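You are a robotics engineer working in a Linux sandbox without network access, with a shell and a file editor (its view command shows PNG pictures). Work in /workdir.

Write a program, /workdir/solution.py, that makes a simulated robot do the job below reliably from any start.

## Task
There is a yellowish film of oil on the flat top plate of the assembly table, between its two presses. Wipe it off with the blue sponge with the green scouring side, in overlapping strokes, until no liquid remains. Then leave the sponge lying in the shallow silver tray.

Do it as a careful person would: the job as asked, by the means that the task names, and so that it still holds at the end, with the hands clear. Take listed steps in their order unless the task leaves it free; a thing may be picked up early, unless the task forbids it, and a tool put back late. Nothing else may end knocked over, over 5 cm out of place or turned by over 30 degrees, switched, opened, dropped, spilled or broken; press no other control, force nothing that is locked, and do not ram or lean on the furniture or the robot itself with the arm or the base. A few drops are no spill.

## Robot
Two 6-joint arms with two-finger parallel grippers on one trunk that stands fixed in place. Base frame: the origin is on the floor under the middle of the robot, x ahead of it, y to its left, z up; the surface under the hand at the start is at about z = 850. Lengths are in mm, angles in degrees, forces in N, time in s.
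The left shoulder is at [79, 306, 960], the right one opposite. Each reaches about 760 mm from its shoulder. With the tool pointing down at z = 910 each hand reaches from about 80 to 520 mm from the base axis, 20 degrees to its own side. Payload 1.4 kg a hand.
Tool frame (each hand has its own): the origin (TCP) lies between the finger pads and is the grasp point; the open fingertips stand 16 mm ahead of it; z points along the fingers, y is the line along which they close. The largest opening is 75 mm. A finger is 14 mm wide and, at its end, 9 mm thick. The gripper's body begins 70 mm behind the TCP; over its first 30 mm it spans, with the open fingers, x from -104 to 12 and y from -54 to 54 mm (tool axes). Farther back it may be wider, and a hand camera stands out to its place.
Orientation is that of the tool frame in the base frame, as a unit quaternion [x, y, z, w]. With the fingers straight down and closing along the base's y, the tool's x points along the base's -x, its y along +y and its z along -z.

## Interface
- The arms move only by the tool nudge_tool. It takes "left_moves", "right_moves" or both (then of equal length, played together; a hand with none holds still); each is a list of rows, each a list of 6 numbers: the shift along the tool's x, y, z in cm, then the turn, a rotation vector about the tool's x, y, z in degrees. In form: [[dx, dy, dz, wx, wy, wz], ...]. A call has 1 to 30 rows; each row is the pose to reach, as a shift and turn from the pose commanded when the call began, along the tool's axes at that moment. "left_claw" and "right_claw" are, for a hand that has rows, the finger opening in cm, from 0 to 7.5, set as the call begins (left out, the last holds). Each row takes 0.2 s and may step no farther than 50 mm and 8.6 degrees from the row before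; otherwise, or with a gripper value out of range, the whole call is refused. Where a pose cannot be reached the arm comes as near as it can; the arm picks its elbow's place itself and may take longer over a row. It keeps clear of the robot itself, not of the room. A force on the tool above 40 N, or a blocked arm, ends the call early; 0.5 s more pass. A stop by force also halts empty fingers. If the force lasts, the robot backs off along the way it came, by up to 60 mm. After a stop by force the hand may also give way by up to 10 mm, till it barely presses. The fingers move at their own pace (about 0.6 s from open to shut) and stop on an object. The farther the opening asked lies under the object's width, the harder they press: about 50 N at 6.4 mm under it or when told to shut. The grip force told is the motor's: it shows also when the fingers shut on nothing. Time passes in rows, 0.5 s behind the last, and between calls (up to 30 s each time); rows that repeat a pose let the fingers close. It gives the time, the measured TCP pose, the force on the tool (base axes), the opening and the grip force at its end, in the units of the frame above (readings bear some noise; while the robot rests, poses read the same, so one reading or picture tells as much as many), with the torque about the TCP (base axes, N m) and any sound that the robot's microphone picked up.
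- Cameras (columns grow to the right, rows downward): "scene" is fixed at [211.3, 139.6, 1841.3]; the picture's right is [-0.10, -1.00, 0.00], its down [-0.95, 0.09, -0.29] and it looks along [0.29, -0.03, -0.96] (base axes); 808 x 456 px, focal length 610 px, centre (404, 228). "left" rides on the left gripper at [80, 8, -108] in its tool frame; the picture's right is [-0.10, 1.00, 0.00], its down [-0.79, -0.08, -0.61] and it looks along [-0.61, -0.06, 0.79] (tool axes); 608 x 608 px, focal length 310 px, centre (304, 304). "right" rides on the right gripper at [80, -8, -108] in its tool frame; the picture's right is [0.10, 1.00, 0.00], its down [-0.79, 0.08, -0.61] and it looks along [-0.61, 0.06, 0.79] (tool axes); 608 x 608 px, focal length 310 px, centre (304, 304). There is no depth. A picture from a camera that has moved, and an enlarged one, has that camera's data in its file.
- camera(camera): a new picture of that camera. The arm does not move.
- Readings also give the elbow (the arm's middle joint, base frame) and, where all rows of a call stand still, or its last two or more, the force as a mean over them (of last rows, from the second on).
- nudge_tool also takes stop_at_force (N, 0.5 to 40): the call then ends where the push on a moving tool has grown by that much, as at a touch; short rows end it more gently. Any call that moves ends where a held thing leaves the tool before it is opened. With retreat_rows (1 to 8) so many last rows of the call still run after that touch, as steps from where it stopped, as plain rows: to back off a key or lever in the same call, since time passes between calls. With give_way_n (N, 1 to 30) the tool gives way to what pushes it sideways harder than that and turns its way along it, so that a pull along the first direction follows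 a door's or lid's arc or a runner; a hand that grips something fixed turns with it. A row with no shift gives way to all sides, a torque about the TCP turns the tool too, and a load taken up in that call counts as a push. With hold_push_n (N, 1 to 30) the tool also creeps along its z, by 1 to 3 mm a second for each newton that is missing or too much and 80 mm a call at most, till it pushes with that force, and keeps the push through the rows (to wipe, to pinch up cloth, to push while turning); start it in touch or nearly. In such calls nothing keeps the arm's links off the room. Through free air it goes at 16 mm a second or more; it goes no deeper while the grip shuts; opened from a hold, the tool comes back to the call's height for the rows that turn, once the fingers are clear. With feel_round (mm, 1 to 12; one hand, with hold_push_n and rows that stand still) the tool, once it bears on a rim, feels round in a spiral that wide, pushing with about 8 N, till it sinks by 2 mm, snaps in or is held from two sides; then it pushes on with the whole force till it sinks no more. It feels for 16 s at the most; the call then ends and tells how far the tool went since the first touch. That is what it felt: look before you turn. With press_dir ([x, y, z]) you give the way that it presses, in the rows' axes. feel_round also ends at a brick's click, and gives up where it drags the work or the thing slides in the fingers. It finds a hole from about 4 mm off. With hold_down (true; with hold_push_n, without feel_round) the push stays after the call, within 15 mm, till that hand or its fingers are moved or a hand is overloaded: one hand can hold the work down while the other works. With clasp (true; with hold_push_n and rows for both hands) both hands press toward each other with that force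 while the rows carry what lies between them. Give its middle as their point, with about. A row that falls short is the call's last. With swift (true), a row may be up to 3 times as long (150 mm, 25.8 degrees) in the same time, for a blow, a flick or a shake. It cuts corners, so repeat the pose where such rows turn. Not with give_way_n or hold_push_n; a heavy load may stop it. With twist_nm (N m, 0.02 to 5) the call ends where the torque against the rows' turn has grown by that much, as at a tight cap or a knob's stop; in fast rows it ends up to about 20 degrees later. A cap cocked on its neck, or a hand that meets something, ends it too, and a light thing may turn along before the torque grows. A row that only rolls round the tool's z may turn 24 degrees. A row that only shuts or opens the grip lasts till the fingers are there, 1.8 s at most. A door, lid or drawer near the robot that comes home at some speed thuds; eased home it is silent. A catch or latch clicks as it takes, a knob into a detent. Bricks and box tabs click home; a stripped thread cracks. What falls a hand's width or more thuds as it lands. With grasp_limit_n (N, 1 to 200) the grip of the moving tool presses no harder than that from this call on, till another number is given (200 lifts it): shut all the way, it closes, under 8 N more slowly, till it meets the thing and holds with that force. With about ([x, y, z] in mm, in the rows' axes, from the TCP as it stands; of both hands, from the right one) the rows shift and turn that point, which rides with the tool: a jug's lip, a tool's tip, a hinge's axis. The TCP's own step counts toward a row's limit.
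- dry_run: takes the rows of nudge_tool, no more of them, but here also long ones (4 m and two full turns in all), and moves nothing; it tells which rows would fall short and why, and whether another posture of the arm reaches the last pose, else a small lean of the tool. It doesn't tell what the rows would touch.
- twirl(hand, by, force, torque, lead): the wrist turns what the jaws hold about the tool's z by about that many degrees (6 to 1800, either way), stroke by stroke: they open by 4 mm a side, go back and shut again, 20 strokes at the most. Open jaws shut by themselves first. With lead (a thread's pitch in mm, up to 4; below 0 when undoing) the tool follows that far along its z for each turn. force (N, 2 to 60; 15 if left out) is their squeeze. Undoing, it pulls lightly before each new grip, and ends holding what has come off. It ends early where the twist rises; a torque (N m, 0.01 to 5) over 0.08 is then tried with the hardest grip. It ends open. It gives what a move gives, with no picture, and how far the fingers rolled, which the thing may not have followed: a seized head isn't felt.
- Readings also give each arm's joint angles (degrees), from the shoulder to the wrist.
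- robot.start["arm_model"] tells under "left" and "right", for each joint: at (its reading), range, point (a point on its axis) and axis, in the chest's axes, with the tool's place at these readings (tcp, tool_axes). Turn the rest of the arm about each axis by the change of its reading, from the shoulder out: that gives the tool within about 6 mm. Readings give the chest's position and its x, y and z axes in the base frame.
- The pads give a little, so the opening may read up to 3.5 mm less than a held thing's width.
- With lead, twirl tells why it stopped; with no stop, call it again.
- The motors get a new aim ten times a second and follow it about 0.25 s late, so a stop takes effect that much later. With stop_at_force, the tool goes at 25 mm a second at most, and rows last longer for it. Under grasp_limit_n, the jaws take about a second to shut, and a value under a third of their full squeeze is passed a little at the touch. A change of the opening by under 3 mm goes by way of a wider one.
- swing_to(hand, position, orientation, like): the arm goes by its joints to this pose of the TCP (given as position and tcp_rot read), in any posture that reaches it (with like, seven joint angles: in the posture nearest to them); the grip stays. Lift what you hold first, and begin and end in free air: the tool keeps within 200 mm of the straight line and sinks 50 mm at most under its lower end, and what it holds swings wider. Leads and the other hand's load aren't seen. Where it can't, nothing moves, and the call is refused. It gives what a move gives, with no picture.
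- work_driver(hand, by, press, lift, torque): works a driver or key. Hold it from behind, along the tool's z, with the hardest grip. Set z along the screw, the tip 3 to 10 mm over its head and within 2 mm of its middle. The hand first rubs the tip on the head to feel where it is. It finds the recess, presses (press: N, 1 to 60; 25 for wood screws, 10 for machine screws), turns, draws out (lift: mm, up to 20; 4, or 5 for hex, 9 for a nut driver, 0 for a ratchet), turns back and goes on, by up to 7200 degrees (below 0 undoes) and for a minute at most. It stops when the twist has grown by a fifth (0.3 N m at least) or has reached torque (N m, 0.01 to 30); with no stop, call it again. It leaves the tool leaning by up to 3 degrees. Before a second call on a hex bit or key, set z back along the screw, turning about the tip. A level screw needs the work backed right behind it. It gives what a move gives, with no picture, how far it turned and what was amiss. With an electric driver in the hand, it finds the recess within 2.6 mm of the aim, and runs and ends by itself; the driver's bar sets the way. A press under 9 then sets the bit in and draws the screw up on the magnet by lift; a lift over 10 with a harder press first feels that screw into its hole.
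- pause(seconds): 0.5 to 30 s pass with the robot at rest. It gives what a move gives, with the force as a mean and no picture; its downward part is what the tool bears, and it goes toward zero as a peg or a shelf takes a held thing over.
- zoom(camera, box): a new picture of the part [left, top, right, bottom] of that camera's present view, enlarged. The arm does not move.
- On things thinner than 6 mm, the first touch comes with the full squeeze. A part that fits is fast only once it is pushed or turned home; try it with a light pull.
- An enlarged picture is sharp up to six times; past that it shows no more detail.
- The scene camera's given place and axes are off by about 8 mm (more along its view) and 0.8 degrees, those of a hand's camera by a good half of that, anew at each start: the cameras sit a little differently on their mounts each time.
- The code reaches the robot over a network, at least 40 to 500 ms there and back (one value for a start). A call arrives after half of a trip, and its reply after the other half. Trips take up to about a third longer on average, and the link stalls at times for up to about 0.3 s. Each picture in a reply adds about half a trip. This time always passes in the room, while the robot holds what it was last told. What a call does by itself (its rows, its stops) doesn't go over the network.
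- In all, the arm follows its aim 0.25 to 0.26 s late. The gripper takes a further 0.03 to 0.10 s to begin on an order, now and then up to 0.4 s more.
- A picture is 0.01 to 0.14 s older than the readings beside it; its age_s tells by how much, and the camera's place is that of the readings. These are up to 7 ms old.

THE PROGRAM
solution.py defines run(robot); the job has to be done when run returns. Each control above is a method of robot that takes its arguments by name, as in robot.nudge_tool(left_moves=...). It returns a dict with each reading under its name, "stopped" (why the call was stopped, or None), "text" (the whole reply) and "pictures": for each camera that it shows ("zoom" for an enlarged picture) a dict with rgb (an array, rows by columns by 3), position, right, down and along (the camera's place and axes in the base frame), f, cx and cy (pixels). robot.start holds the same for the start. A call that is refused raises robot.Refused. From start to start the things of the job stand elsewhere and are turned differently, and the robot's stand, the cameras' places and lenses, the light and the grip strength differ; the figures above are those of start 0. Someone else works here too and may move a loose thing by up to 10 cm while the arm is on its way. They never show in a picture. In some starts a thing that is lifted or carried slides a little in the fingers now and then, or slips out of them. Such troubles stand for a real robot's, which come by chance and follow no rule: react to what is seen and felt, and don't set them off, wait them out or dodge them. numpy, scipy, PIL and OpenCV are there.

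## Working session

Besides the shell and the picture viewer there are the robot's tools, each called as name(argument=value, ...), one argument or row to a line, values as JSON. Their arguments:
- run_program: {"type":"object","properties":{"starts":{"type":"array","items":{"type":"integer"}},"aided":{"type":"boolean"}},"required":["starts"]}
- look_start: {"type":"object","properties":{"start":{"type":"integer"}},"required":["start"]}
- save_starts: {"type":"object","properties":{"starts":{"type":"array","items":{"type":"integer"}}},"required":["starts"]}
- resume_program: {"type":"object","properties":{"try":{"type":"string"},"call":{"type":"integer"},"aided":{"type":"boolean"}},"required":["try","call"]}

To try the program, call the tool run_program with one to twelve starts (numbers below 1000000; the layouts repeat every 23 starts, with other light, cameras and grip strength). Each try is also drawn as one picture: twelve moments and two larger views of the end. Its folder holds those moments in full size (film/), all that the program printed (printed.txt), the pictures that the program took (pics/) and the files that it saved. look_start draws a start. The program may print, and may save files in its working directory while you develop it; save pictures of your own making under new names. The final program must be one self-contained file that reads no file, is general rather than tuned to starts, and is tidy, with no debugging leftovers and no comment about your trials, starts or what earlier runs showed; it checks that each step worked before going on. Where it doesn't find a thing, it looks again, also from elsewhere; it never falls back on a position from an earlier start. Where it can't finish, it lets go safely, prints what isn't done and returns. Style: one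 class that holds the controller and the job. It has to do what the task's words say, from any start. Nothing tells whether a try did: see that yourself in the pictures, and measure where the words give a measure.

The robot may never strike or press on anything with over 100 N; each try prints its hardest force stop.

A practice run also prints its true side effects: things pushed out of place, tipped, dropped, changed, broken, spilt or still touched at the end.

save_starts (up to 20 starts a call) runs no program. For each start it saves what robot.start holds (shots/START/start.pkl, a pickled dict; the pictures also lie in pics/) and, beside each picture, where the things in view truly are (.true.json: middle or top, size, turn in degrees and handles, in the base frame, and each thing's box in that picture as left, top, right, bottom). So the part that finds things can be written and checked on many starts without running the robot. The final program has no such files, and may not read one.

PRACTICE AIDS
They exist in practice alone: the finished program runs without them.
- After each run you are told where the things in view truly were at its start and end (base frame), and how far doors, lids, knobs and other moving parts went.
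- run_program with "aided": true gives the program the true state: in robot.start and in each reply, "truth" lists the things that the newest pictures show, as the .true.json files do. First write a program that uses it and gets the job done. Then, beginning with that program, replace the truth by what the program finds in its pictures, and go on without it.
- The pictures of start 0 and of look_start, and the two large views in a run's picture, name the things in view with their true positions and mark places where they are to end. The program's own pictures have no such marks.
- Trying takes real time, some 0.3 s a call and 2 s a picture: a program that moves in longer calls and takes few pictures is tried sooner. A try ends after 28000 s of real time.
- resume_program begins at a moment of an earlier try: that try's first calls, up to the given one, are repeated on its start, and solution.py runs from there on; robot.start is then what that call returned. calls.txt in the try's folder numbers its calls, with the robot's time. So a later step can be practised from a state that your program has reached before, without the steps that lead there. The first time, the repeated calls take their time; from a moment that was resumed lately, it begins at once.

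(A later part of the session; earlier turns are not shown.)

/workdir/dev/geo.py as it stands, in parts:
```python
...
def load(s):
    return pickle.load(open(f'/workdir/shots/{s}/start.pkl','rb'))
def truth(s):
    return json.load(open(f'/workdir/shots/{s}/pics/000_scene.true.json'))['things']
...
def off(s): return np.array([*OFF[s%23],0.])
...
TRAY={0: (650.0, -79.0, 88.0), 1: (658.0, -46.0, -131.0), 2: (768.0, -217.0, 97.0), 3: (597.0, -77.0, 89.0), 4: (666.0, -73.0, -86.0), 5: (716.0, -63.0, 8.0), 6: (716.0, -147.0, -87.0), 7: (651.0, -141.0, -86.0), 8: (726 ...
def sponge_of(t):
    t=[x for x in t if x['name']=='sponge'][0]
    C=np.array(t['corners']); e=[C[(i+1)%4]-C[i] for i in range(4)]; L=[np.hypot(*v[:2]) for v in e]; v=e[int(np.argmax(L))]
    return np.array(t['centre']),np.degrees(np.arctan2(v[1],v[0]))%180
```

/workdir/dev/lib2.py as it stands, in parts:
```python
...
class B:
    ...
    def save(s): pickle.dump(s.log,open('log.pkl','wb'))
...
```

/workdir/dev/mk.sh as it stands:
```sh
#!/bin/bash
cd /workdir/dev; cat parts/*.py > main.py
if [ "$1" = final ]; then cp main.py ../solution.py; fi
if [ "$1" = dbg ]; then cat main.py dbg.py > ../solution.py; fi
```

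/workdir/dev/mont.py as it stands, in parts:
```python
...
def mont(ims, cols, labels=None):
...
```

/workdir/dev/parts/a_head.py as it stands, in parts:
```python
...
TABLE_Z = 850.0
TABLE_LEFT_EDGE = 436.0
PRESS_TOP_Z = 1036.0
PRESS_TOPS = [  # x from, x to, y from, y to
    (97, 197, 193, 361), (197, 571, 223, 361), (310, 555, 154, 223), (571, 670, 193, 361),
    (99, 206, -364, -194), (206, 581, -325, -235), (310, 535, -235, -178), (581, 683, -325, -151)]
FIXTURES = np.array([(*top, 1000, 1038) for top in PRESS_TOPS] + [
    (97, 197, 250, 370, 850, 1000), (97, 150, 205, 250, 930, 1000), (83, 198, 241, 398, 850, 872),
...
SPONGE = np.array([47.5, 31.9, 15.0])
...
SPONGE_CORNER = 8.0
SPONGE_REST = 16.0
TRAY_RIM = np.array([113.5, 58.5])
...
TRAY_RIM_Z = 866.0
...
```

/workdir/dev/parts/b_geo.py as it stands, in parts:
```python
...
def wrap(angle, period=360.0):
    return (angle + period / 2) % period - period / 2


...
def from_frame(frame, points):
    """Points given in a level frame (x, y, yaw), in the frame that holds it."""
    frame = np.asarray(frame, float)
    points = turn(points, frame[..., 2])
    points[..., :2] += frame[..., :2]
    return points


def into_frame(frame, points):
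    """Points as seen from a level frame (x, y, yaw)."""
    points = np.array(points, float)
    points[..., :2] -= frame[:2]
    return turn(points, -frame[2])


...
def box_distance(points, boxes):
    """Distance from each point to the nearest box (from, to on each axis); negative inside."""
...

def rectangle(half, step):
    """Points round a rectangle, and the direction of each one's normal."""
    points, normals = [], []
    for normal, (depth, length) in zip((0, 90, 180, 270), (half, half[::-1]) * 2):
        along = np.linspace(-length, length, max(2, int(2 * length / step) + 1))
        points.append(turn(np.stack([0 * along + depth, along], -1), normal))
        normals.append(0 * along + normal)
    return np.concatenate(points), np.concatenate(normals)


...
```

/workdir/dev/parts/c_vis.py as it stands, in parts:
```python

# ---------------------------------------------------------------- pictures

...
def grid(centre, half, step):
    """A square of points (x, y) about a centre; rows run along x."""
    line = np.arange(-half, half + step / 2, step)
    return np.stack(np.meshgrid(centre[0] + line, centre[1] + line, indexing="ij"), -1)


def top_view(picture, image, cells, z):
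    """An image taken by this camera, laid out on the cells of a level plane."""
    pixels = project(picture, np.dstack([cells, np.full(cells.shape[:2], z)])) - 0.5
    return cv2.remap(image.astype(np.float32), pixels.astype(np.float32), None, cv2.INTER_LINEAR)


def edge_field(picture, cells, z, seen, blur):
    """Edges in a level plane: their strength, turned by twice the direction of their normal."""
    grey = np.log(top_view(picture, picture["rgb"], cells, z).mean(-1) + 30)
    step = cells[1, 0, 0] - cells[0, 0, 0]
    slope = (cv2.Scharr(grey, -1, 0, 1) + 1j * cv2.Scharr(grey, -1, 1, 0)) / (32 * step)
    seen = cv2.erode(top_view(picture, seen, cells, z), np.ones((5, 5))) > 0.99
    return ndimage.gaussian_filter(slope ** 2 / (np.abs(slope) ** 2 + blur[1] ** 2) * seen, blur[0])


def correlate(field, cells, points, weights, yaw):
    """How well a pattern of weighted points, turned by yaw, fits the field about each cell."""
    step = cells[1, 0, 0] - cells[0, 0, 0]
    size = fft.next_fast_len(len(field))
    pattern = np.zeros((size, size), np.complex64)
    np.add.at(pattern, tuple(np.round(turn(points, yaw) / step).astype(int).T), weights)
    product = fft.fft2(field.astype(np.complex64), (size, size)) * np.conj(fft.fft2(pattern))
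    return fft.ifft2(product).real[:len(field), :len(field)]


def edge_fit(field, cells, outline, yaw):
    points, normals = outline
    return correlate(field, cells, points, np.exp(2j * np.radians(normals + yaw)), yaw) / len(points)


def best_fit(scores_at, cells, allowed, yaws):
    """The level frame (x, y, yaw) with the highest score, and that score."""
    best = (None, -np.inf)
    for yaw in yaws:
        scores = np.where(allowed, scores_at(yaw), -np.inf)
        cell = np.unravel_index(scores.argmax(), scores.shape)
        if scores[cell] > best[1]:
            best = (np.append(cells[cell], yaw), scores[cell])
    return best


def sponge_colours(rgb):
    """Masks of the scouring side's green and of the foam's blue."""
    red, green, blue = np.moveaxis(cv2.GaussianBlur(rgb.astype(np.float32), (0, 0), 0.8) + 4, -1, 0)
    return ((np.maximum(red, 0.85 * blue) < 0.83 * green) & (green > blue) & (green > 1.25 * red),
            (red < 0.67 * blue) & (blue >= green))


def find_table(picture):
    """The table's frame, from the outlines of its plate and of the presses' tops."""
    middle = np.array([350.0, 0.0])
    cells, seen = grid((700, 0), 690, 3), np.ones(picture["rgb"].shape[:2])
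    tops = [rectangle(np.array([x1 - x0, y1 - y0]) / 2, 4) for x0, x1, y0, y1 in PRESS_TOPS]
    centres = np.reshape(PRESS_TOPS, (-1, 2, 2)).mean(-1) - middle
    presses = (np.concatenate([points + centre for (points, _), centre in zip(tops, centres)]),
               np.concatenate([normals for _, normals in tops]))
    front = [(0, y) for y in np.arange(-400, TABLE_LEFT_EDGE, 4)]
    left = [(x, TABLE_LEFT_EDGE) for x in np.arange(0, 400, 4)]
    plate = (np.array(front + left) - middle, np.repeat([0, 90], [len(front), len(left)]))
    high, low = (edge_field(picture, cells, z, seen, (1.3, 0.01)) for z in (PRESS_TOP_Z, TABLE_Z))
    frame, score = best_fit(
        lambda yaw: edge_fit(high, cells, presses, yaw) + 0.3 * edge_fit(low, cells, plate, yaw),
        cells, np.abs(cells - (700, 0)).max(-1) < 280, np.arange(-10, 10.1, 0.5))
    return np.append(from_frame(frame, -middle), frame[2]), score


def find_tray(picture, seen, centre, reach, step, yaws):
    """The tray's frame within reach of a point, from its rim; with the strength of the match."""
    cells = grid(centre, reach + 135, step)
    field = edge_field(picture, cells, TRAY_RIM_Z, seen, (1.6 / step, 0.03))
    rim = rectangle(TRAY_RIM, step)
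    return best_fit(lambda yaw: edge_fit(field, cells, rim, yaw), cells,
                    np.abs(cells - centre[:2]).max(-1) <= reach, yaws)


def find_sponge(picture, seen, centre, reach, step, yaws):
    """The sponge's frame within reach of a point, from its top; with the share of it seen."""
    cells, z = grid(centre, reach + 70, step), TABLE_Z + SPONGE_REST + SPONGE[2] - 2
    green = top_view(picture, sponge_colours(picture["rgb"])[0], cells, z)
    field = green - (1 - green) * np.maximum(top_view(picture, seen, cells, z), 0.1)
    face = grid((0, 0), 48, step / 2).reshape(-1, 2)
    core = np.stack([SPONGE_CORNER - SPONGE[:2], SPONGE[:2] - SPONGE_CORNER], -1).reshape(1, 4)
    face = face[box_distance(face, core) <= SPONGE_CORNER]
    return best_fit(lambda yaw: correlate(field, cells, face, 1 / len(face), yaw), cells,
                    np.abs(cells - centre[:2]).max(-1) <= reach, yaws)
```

View /workdir/dev/a.png

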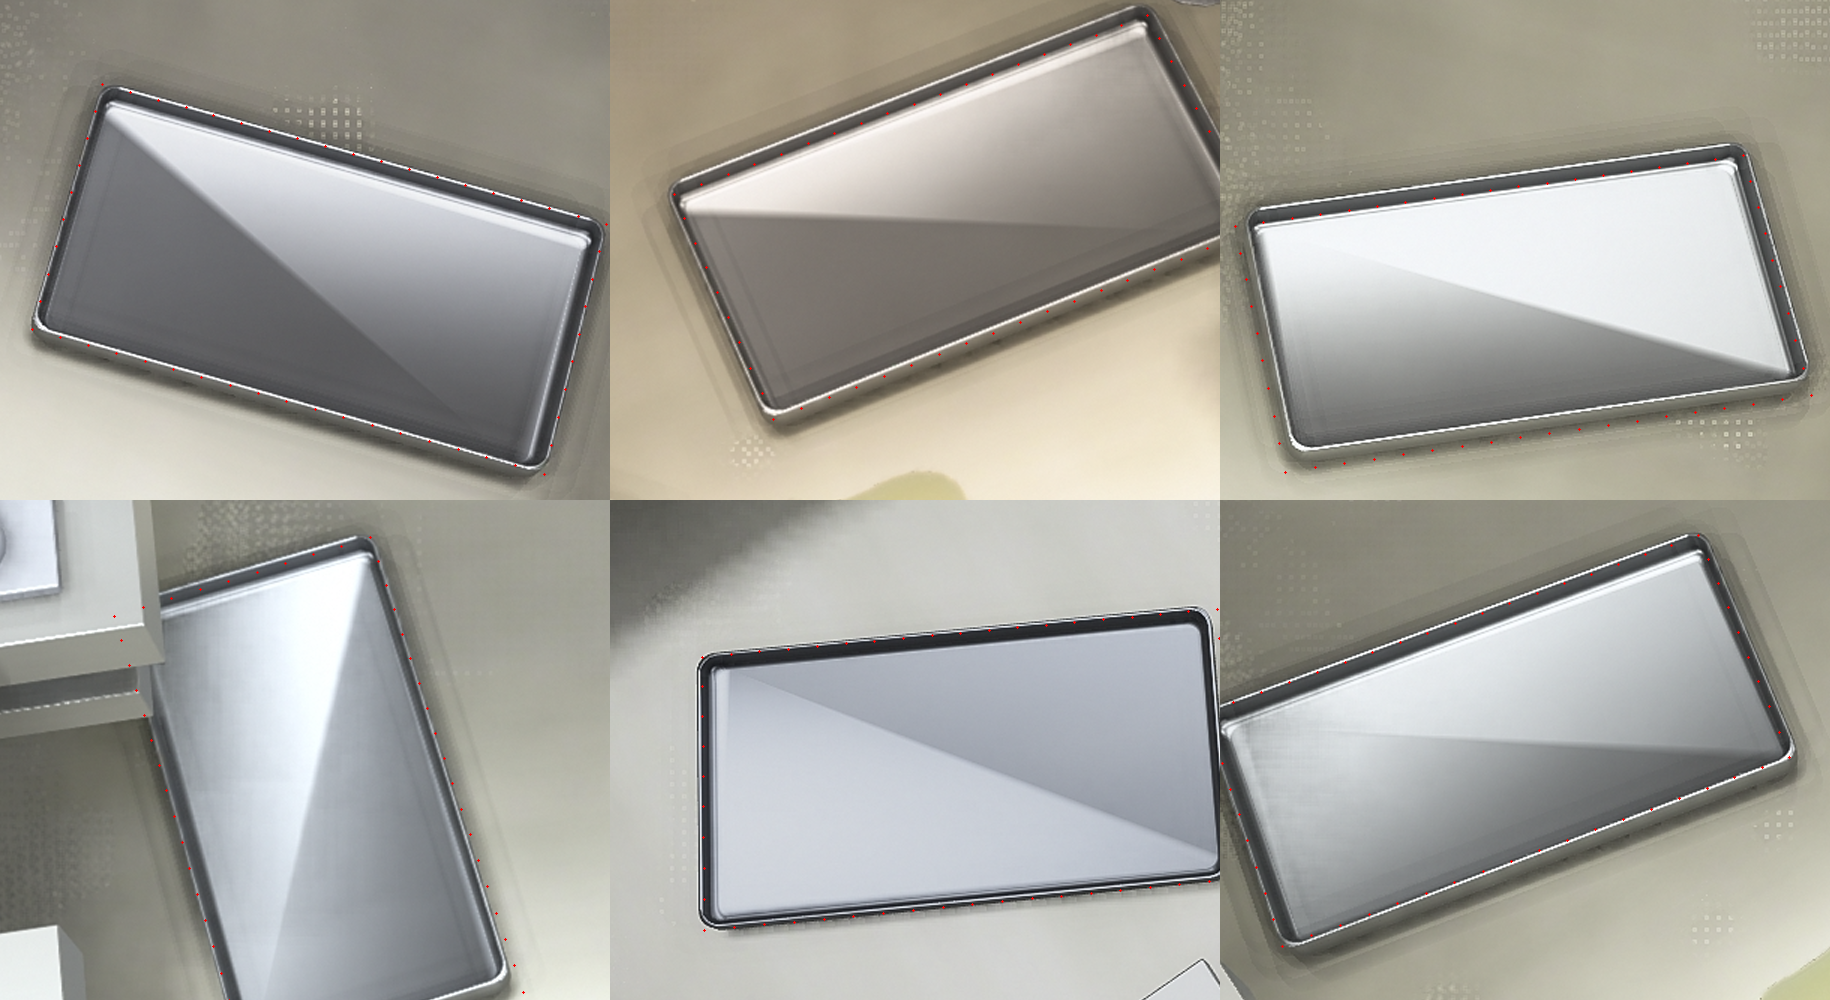

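```bash
cd /workdir/dev; python - <<'E'
s=open('parts/a_head.py').read()
s=s.replace('''FIXTURES = np.array([(*top''','''PRESS_BOLTS = [(x + dx, y + dy) for x, y in ((115, 291), (611, 301), (121, -342), (623, -289))
               for dx in (0, 39.5) for dy in (0, 39.5)]
FIXTURES = np.array([(*top''')
open('parts/a_head.py','w').write(s)
s=open('parts/c_vis.py').read()
a=s.index('def edge_field'); b=s.index('def correlate')
s=s[:a]+'''def grey_view(picture, cells, z):
    return np.log(top_view(picture, picture["rgb"], cells, z).mean(-1) + 30)


def edge_field(picture, cells, z, faint):
    """Edges in a level plane: their strength, turned by twice the direction of their normal."""
    grey, step = grey_view(picture, cells, z), cells[1, 0, 0] - cells[0, 0, 0]
    slope = (cv2.Scharr(grey, -1, 0, 1) + 1j * cv2.Scharr(grey, -1, 1, 0)) / (32 * step)
    seen = cv2.erode(top_view(picture, picture["seen"], cells, z), np.ones((5, 5))) > 0.99
    return ndimage.gaussian_filter(slope ** 2 / (np.abs(slope) ** 2 + faint ** 2) * seen, 1.0)


def thin_marks(picture, cells, z, kind):
    """Lines and dots in a level plane that are brighter (top hat) or darker (black hat)."""
    marks = cv2.morphologyEx(grey_view(picture, cells, z), kind, np.ones((5, 5)))
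    marks *= top_view(picture, picture["seen"], cells, z)
    return ndimage.gaussian_filter(np.tanh(marks / 0.4), 1.0)


'''+s[b:]
a=s.index('def find_table'); 
s=s[:a]+'''def find_table(picture):
    """The table's frame, from the outlines of its plate and presses; with the match's strength."""
    middle, cells = np.array([350.0, 0.0]), grid((700, 0), 690, 3)
    tops = [rectangle(np.array([x1 - x0, y1 - y0]) / 2, 4) for x0, x1, y0, y1 in PRESS_TOPS]
    centres = np.reshape(PRESS_TOPS, (-1, 2, 2)).mean(-1) - middle
    presses = (np.concatenate([points + centre for (points, _), centre in zip(tops, centres)]),
               np.concatenate([normals for _, normals in tops]))
    front = [(0, y) for y in np.arange(-400, TABLE_LEFT_EDGE, 4)]
    left = [(x, TABLE_LEFT_EDGE) for x in np.arange(0, 400, 4)]
    plate = (np.array(front + left) - middle, np.repeat([0, 90], [len(front), len(left)]))
    high, low = (edge_field(picture, cells, z, 0.01) for z in (PRESS_TOP_Z, TABLE_Z))
    dots = thin_marks(picture, cells, PRESS_TOP_Z, cv2.MORPH_BLACKHAT)

    def scores_at(yaw):
        return (edge_fit(high, cells, presses, yaw) + 0.2 * edge_fit(low, cells, plate, yaw)
                + correlate(dots, cells, PRESS_BOLTS - middle, 0.8 / len(PRESS_BOLTS), yaw))

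    frame, score = best_fit(scores_at, cells, (700, 0), 280, np.arange(-10, 10.1, 0.5))
    return np.append(from_frame(frame, -middle), frame[2]), score


def find_tray(picture, centre, reach):
    """The tray's rough frame within reach of a point, from its edges; with the match's strength."""
    cells, rim = grid(centre, reach + 135, 3), rectangle(TRAY_RIM, 3)
    field = edge_field(picture, cells, (TRAY_RIM_Z + TABLE_Z) / 2, 0.03)
    return best_fit(lambda yaw: edge_fit(field, cells, rim, yaw), cells, centre, reach,
                    np.arange(0, 180, 3.0))


def refine_tray(picture, tray):
    """The tray's frame, from the bright line along its rim in an enlarged picture."""
    cells, (rim, _) = grid(tray, 150, 1), rectangle(TRAY_RIM, 1)
    field = thin_marks(picture, cells, TRAY_RIM_Z, cv2.MORPH_TOPHAT)
    return best_fit(lambda yaw: correlate(field, cells, rim, 1 / len(rim), yaw), cells, tray, 9,
                    tray[2] + np.arange(-4, 4.1, 0.5))[0]


def find_sponge(picture, centre, reach, step, yaws):
    """The sponge's frame within reach of a point, from its top; with the share of it seen."""
    cells, z = grid(centre, reach + 70, step), TABLE_Z + SPONGE_REST + SPONGE[2] - 2
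    green = top_view(picture, sponge_colours(picture["rgb"])[0], cells, z)
    field = green - (1 - green) * np.maximum(top_view(picture, picture["seen"], cells, z), 0.1)
    face = grid((0, 0), 48, step / 2).reshape(-1, 2)
    core = np.stack([SPONGE_CORNER - SPONGE[:2], SPONGE[:2] - SPONGE_CORNER], -1).reshape(1, 4)
    face = face[box_distance(face, core) <= SPONGE_CORNER]
    return best_fit(lambda yaw: correlate(field, cells, face, 1 / len(face), yaw), cells, centre,
                    reach, yaws)


def yellow_excess(picture, cells, bare):
    """How much yellower each cell of the table is than the bare table round it."""
    colour = np.log(cv2.GaussianBlur(top_view(picture, picture["rgb"], cells, TABLE_Z), (0, 0), 1) + 10)
    yellow = colour @ np.array([0.3, 0.7, -1.0], np.float32)
    nearest = ndimage.distance_transform_edt(~bare, return_distances=False, return_indices=True)
    levels = np.clip(100 + 300 * yellow[tuple(nearest)], 0, 255).astype(np.uint8)
    return (yellow - (cv2.medianBlur(levels, 81).astype(float) - 100) / 300) * bare
'''
s=s.replace('''def best_fit(scores_at, cells, allowed, yaws):
    """The level frame (x, y, yaw) with the highest score, and that score."""
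    best = (None, -np.inf)''','''def best_fit(scores_at, cells, centre, reach, yaws):
    """The level frame (x, y, yaw) within reach of a point that scores highest, and its score."""
    best, allowed = (None, -np.inf), np.abs(cells - centre[:2]).max(-1) <= reach''')
open('parts/c_vis.py','w').write(s)
E
./mk.sh; cat > t1.py <<'E'
import geo,time,pickle; from main import *; from mont import mont
np.set_printoptions(precision=1,suppress=True,linewidth=170)
for s in (2,3,8,14,16,22):
    p=pickle.load(open(f'../runs/010_start{s}/z.pkl','rb'))[0]; T=np.array(geo.TRAY[s]); p['seen']=np.ones((456,808))
    f0,sc=find_tray(p,T,45); f=refine_tray(p,f0); print(s,f0-T,f-T)
ims=[];R=[]
for s in range(52):
    p=geo.load(s)['pictures']['scene']; p['seen']=np.ones((456,808)); t=time.time(); f,sc=find_table(p); o=geo.off(s)[:2]+[350,-40]
    c=from_frame(f,[260,0])
    tr,ts=find_tray(p,c,260)
    T=np.array(geo.TRAY[s%23]); R.append(np.r_[f-[*o,0],sc,(tr-T)[:2]-(f[:2]-o)])
    cells=grid(from_frame(f,[200,0]),220,2); L=into_frame(f,cells)
    bare=(L[...,0]>8)&(np.abs(into_frame(tr,cells))>TRAY_RIM+10).any(-1)&(top_view(p,p['rgb'],cells,850).mean(-1)>85)&~ndimage.binary_dilation(top_view(p,np.any(sponge_colours(p['rgb']),0),cells,850)>0,iterations=4)
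    e=yellow_excess(p,cells,bare)
    ims+=[top_view(p,p['rgb'],cells,850).astype(np.uint8)[::-1,::-1].copy(),np.dstack([np.clip(100+e*600,0,255)]*3).astype(np.uint8)[::-1,::-1].copy()]
R=np.array(R); print(R.mean(0),R.std(0),R.min(0),R.max(0),np.sort(R[:,3]).round(2)[:5]*100)
mont(ims[:48],8,np.repeat(range(24),2).tolist()).save('a.png')
E
python t1.py
```

```text
2 [-18.  -6.   2.] [-12.   -8.    0.5]
3 [  9. -24.   1.] [  6. -23.   0.]
8 [-30.   0. 181.] [-26.   -2.  180.5]
14 [-27.  -6.   0.] [-18.    0.   -0.5]
16 [-15.  18.   2.] [-14.   16.    0.5]
22 [  6.   3. 181.] [  9.    7.  179.5]
[-2.9 -8.2  0.   0.4 -4.3 -0.5] [11.5 45.7  0.8  0.1  9.4 44.7] [ -61.5 -235.3   -2.5    0.3  -63.4 -232.4] [ 15.   27.9   3.    0.7  13.8 219.7] [29. 30. 30. 30. 31.]
```

View /workdir/dev/a.png

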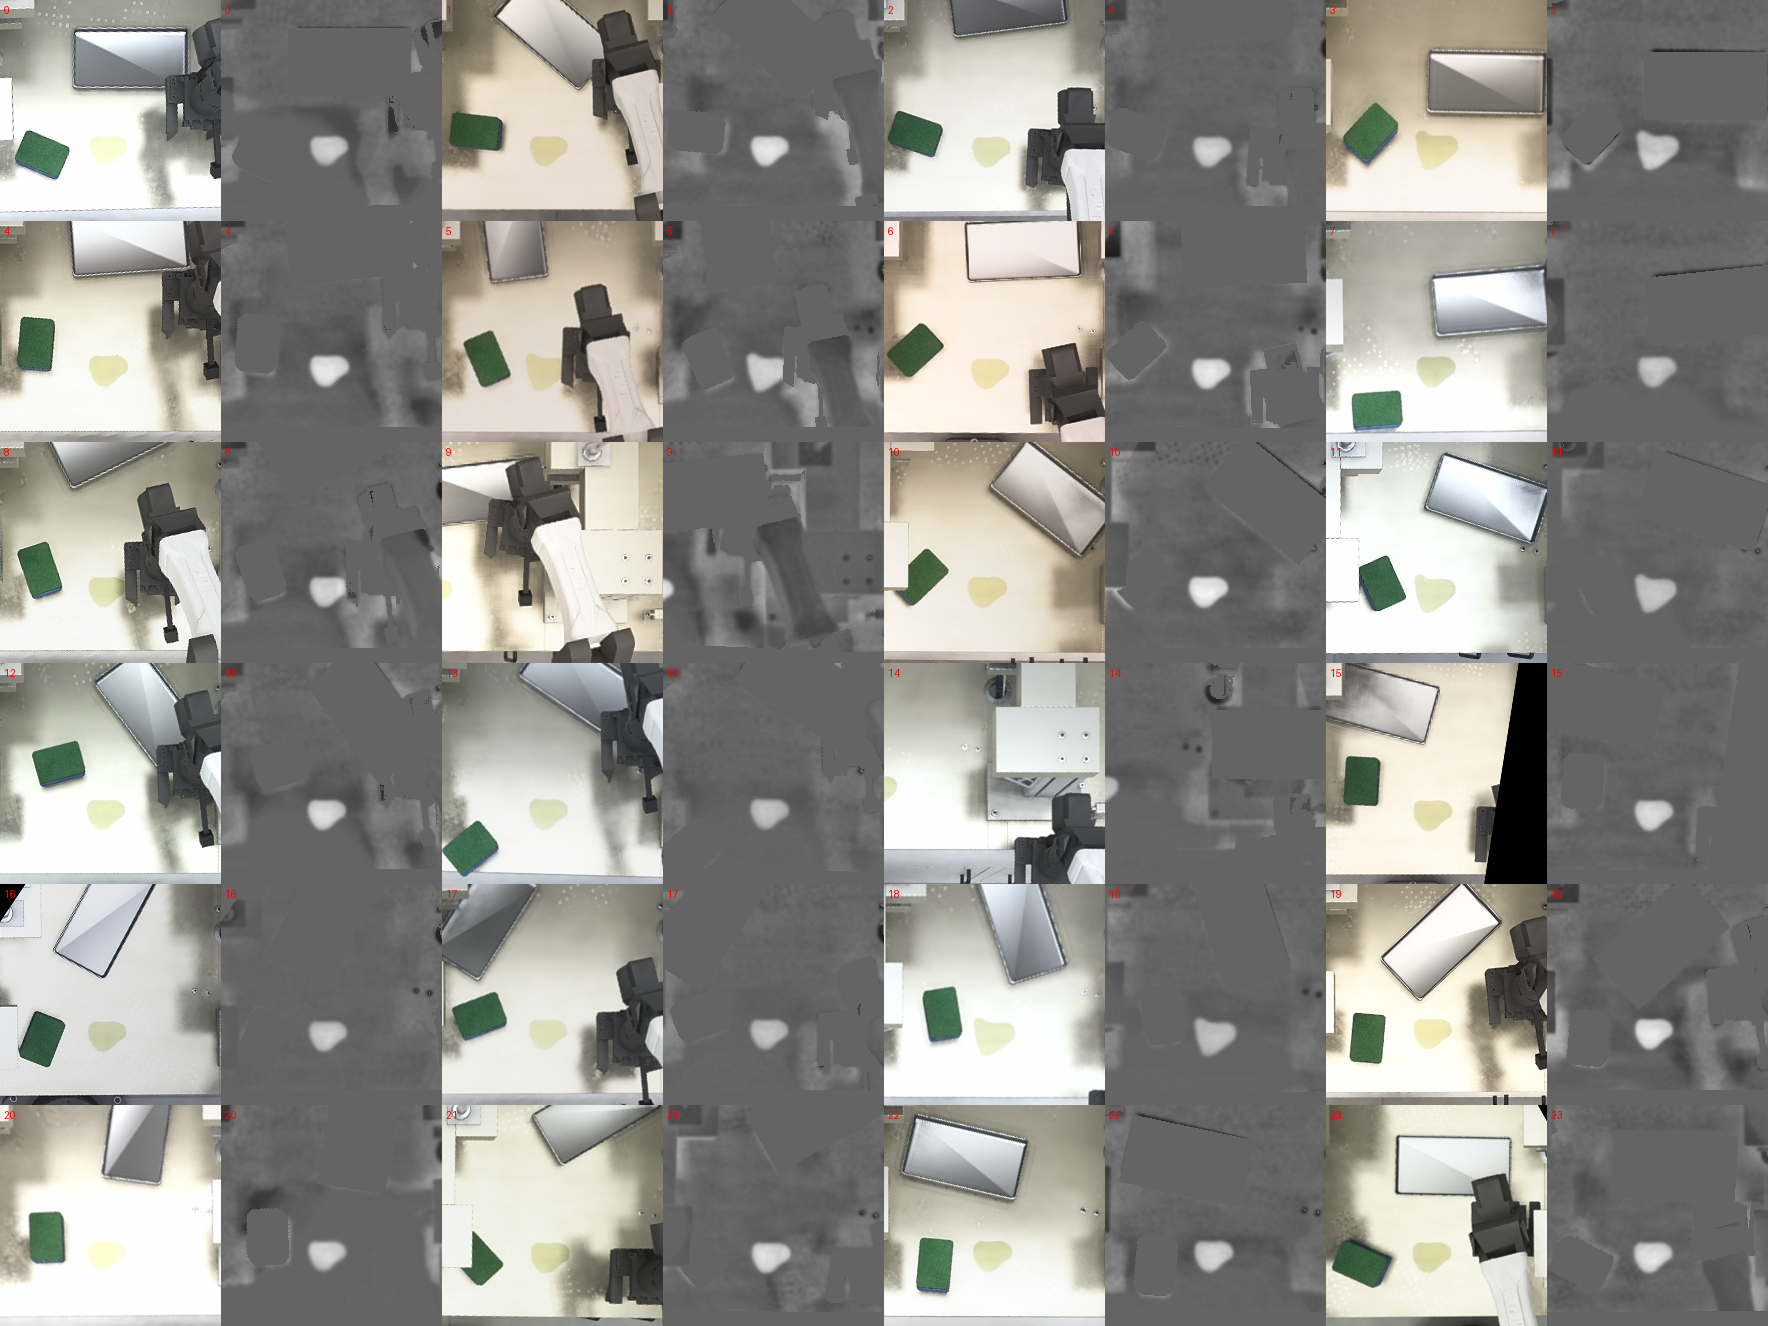

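```bash
cd /workdir/dev; cat > t1.py <<'E'
import geo,time,pickle,itertools; from main import *
np.set_printoptions(precision=2,suppress=True,linewidth=170)
middle, cells = np.array([350.0, 0.0]), grid((700, 0), 690, 3)
tops = [rectangle(np.array([x1 - x0, y1 - y0]) / 2, 4) for x0, x1, y0, y1 in PRESS_TOPS]
centres = np.reshape(PRESS_TOPS, (-1, 2, 2)).mean(-1) - middle
presses = (np.concatenate([points + centre for (points, _), centre in zip(tops, centres)]),np.concatenate([normals for _, normals in tops]))
caps=(np.concatenate([tops[i][0]+centres[i] for i in(0,4)]),np.concatenate([tops[i][1] for i in(0,4)]))
front = [(0, y) for y in np.arange(-400, TABLE_LEFT_EDGE, 4)]; left = [(x, TABLE_LEFT_EDGE) for x in np.arange(0, 400, 4)]
plate = (np.array(front + left) - middle, np.repeat([0, 90], [len(front), len(left)]))
plain=grid((300,0),360,8).reshape(-1,2); plain=plain[box_distance(plain,[(110,185,205,275),(210,300,235,350),(110,195,-285,-205),(215,300,-315,-245),(20,290,-150,150)][:4])<=0]-middle
D=[]
for s in range(52):
    p=geo.load(s)['pictures']['scene']; p['seen']=np.ones((456,808)); o=geo.off(s)[:2]+[700,-40]
    high, low = (edge_field(p, cells, z, 0.01) for z in (PRESS_TOP_Z, TABLE_Z))
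    g=grey_view(p,cells,PRESS_TOP_Z); g1=ndimage.gaussian_filter(g,1.0)
    ring=np.min([np.roll(g1,(a,b),(0,1)) for a,b in((4,0),(3,3),(0,4),(-3,3),(-4,0),(-3,-3),(0,-4),(3,-3))],0)
    dots=ndimage.gaussian_filter(ndimage.maximum_filter(np.tanh(np.maximum(ring-g1,0)/.08),3),1)
    M=[]
    for yaw in np.arange(-6,6.1,1):
        M.append([edge_fit(high,cells,presses,yaw),edge_fit(low,cells,plate,yaw),correlate(dots,cells,PRESS_BOLTS-middle,1/16,yaw),edge_fit(high,cells,caps,yaw)])
    ok=np.abs(cells-(700,0)).max(-1)<280; near=np.linalg.norm(cells-o,axis=-1)[ok]<40
    D.append((np.array(M,np.float32)[:,:,ok].transpose(0,2,1),near))
for w in [(1,.3,0,0),(1,0,0,0),(0,0,1,0),(1,.2,.5,0),(1,.2,1,0),(1,0,.5,0),(1,.3,.5,.3),(1,.1,.7,.2)]:
    r=np.array([[(M@np.float32(w))[:,n].max(),(M@np.float32(w))[:,~n].max()] for M,n in D]); k=r[:,0]/r[:,1]
    print(w,np.sort(k)[:5],np.argsort(k)[:5],r[:,0].min(),r[:,1].max())
E
python t1.py
```

```text
(1, 0.3, 0, 0) [0.76 0.84 0.94 0.96 1.01] [30  7 22  3 20] 0.20405532 0.31174195
(1, 0, 0, 0) [0.87 0.89 0.89 0.92 0.97] [ 4  3 19 30  9] 0.1386891 0.22048774
(0, 0, 1, 0) [0.89 0.95 0.98 1.03 1.03] [26 38 32 29 10] 0.15993129 0.45867106
(1, 0.2, 0.5, 0) [0.99 1.21 1.23 1.26 1.31] [30 38  3 46 10] 0.2815349 0.45601583
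(1, 0.2, 1, 0) [0.97 1.04 1.13 1.2  1.26] [30 38 46 10  3] 0.3974666 0.66560435
(1, 0, 0.5, 0) [0.97 1.04 1.11 1.14 1.16] [30 38 46  3 10] 0.24146742 0.37683713
(1, 0.3, 0.5, 0.3) [1.11 1.26 1.32 1.36 1.37] [30  3 23  7 14] 0.3893081 0.5485935
(1, 0.1, 0.7, 0.2) [0.98 1.18 1.2  1.24 1.27] [30 46 38  3 10] 0.36535585 0.5313133
```

```bash
cd /workdir/dev; python - <<'E'
import geo; from main import *; from mont import mont
ims=[]
for s in (30,3,38,46):
    p=geo.load(s)['pictures']['scene']; o=geo.off(s)[:2]+[350,-40]
    cells=grid(o+[300,0],480,1.5); im=top_view(p,p['rgb'],cells,PRESS_TOP_Z).astype(np.uint8)
    def px(P): q=(np.array(P)+o-cells[0,0])/1.5; return (int(q[1]),int(q[0]))
    for x0,x1,y0,y1 in PRESS_TOPS: cv2.rectangle(im,px((x0,y0)),px((x1,y1)),(255,0,0),1)
    for b in PRESS_BOLTS: cv2.circle(im,px(b),2,(255,0,0),-1)
    ims.append(im[::-1,::-1].copy())
mont(ims,2).save('a.png')
E
```

```text
(no output)
```

View /workdir/dev/a.png

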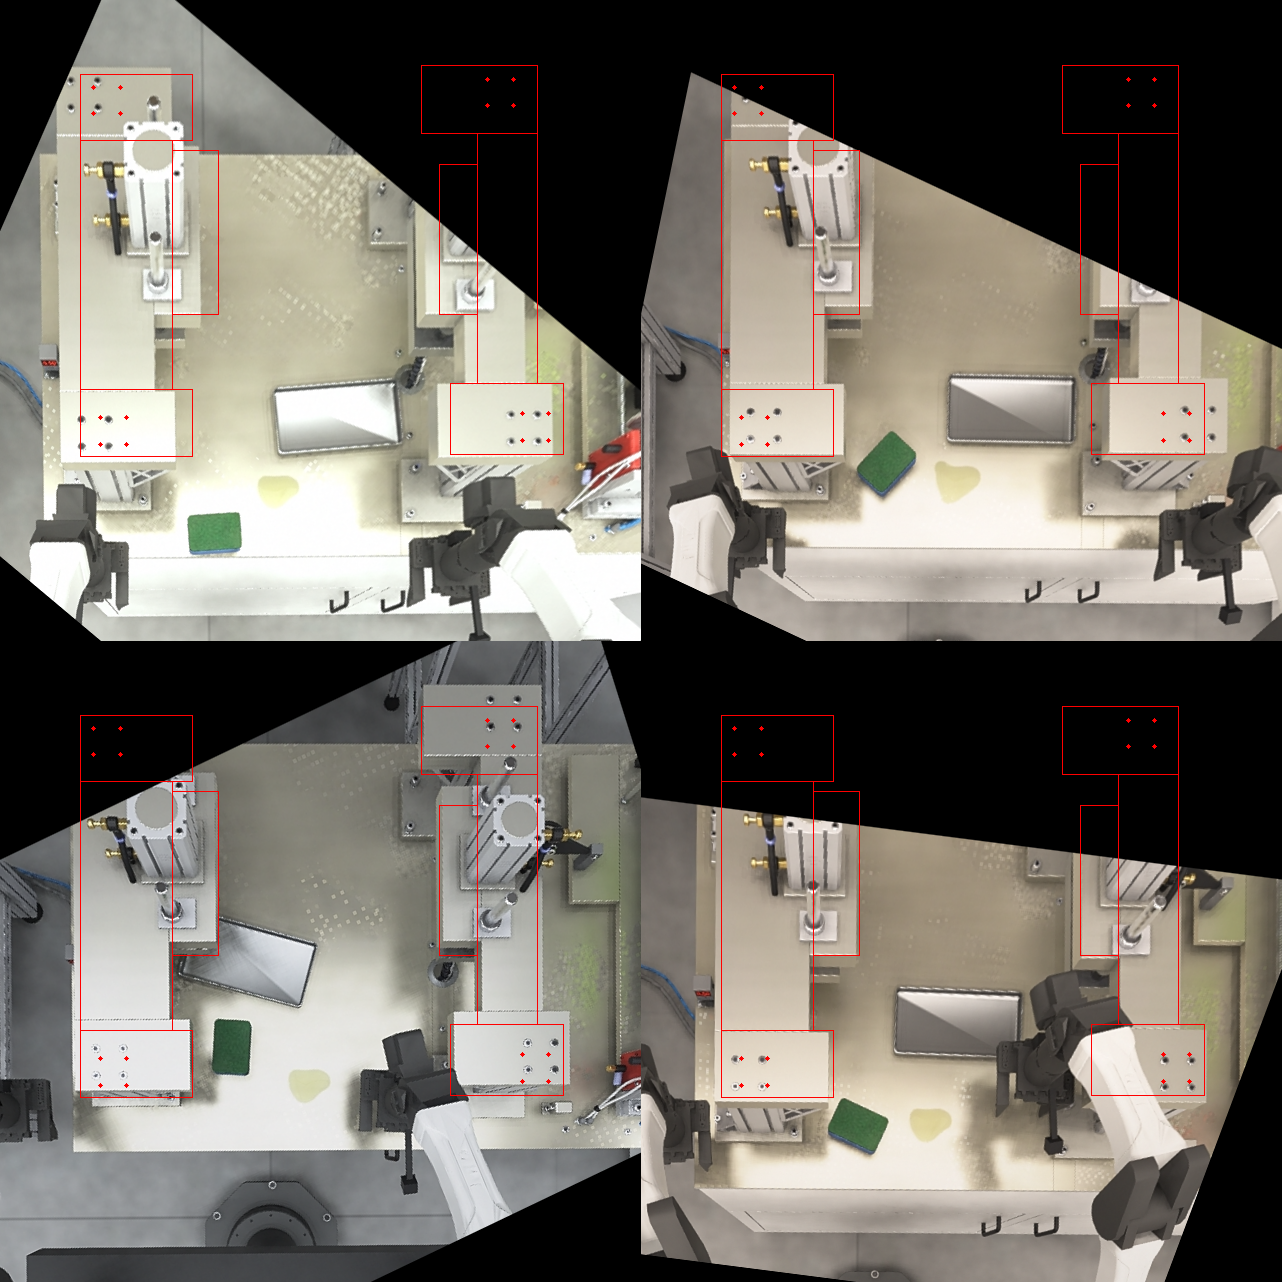

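```bash
cd /workdir/dev; python - <<'E'
s=open('parts/c_vis.py').read()
a=s.index('def thin_marks'); b=s.index('def correlate')
s=s[:a]+'''def dot_field(picture, cells, z):
    """Places in a level plane that are darker than all of a ring round them."""
    grey = ndimage.gaussian_filter(grey_view(picture, cells, z), 1.0)
    ring = np.abs(np.linalg.norm(grid((0, 0), 4, 1), axis=-1) - 4) < 0.4
    depth = np.maximum(cv2.erode(grey, ring.astype(np.uint8)) - grey, 0)
    return ndimage.gaussian_filter(ndimage.maximum_filter(np.tanh(depth / 0.08), 3), 1.0)


'''+s[b:]
a=s.index('def find_table'); b=s.index('def find_tray')
s=s[:a]+'''def moved_along(picture, distance):
    return {**picture, "position": picture["position"] + distance * picture["along"]}


def find_table(picture):
    """The table's frame, from its edges, presses and bolts; the match's strength; and how far
    along its view the camera has to be moved for the sizes to come out right."""
    middle, cells = np.array([350.0, 0.0]), grid((700, 0), 690, 3)
    tops = [np.reshape(top, (2, 2)) for top in PRESS_TOPS + PRESS_TOPS[::4]]
    outlines = [rectangle(np.ptp(top, axis=1) / 2, 4, top.mean(1) - middle) for top in tops]
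    presses = [np.concatenate(part) for part in zip(*outlines)]
    front = [(0, y) for y in np.arange(-400, TABLE_LEFT_EDGE, 4)]
    left = [(x, TABLE_LEFT_EDGE) for x in np.arange(0, 400, 4)]
    plate = (np.array(front + left) - middle, np.repeat([0, 90], [len(front), len(left)]))

    def match(distance, yaws):
        moved = moved_along(picture, distance)
        high, low = (edge_field(moved, cells, z, 0.01) for z in (PRESS_TOP_Z, TABLE_Z))
        dots = dot_field(moved, cells, PRESS_TOP_Z)
        frame, score = best_fit(
            lambda yaw: (edge_fit(high, cells, presses, yaw) + edge_fit(low, cells, plate, yaw) / 4
                         + correlate(dots, cells, PRESS_BOLTS - middle, 0.025, yaw)),
            cells, (700, 0), 280, yaws)
        return np.append(from_frame(frame, -middle), frame[2]), score, distance

    frame, _, rough = max((match(distance, np.arange(-6, 6.1, 1.5))
                           for distance in range(-30, 31, 12)), key=lambda found: found[1])
    return max((match(rough + distance, frame[2] + np.arange(-1, 1.1, 0.4))
                for distance in range(-8, 9, 4)), key=lambda found: found[1])


'''+s[b:]
s=s.replace('''    field = thin_marks(picture, cells, TRAY_RIM_Z, cv2.MORPH_TOPHAT)
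''','''    lines = cv2.morphologyEx(grey_view(picture, cells, TRAY_RIM_Z), cv2.MORPH_TOPHAT, np.ones((5, 5)))
    lines *= top_view(picture, picture["seen"], cells, TRAY_RIM_Z)
    field = ndimage.gaussian_filter(np.tanh(lines / 0.4), 1.0)
''')
open('parts/c_vis.py','w').write(s)
s=open('parts/b_geo.py').read()
s=s.replace('def rectangle(half, step):','def rectangle(half, step, centre=(0, 0)):').replace('return np.concatenate(points), np.concatenate(normals)','return np.concatenate(points) + centre, np.concatenate(normals)')
open('parts/b_geo.py','w').write(s)
E
./mk.sh; cat > t1.py <<'E'
import geo,time,pickle; from main import *
np.set_printoptions(precision=1,suppress=True,linewidth=170)
R=[]
for s in range(52):
    p=geo.load(s)['pictures']['scene']; p['seen']=np.ones((456,808)); t=time.time(); f,sc,d=find_table(p); o=geo.off(s)[:2]+[350,-40]; t=time.time()-t
    p=moved_along(p,d); c=from_frame(f,[260,0]); tr,ts=find_tray(p,c,260); tr=refine_tray(p,tr)
    sp,ss=find_sponge(p,c,290,3,np.arange(0,180,6.)); sp,ss=find_sponge(p,sp,8,1,sp[2]+np.arange(-8,8.1,1))
    T=np.array(geo.TRAY[s%23]); C,y=geo.sponge_of(geo.truth(s))
    R.append(np.r_[f-[*o,0],sc*100,d,into_frame(f,tr[:2])-(T[:2]-o),wrap(tr[2]-f[2]-T[2],180),into_frame(f,sp[:2])-(C[:2]-o),wrap(sp[2]-f[2]-y,180),t])
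R=np.array(R); print('   fx fy fyaw score d | tray dx dy dyaw | sponge dx dy dyaw | t'); print(R.mean(0),R.std(0),R.min(0),R.max(0),sep='\n'); print(np.abs(R[:,5:11]).argmax(0))
E
python t1.py
```

```text
   fx fy fyaw score d | tray dx dy dyaw | sponge dx dy dyaw | t
[-2.4 -0.6  0.  55.1  5.8 -2.4  1.1  0.1 -0.9 -1.2 -0.   4.8]
[ 7.7  9.9  0.5 10.5 11.   2.8  3.8  0.4  1.7  1.7  0.7  0.4]
[-21.  -23.8  -1.7  36.1 -18.   -9.7  -9.2  -0.8  -6.6  -8.6  -2.4   4.2]
[15.  20.8  1.7 77.2 30.   8.1 10.9  0.8  2.4  1.5  2.1  5.7]
[35 23 34 21 21 42]
```

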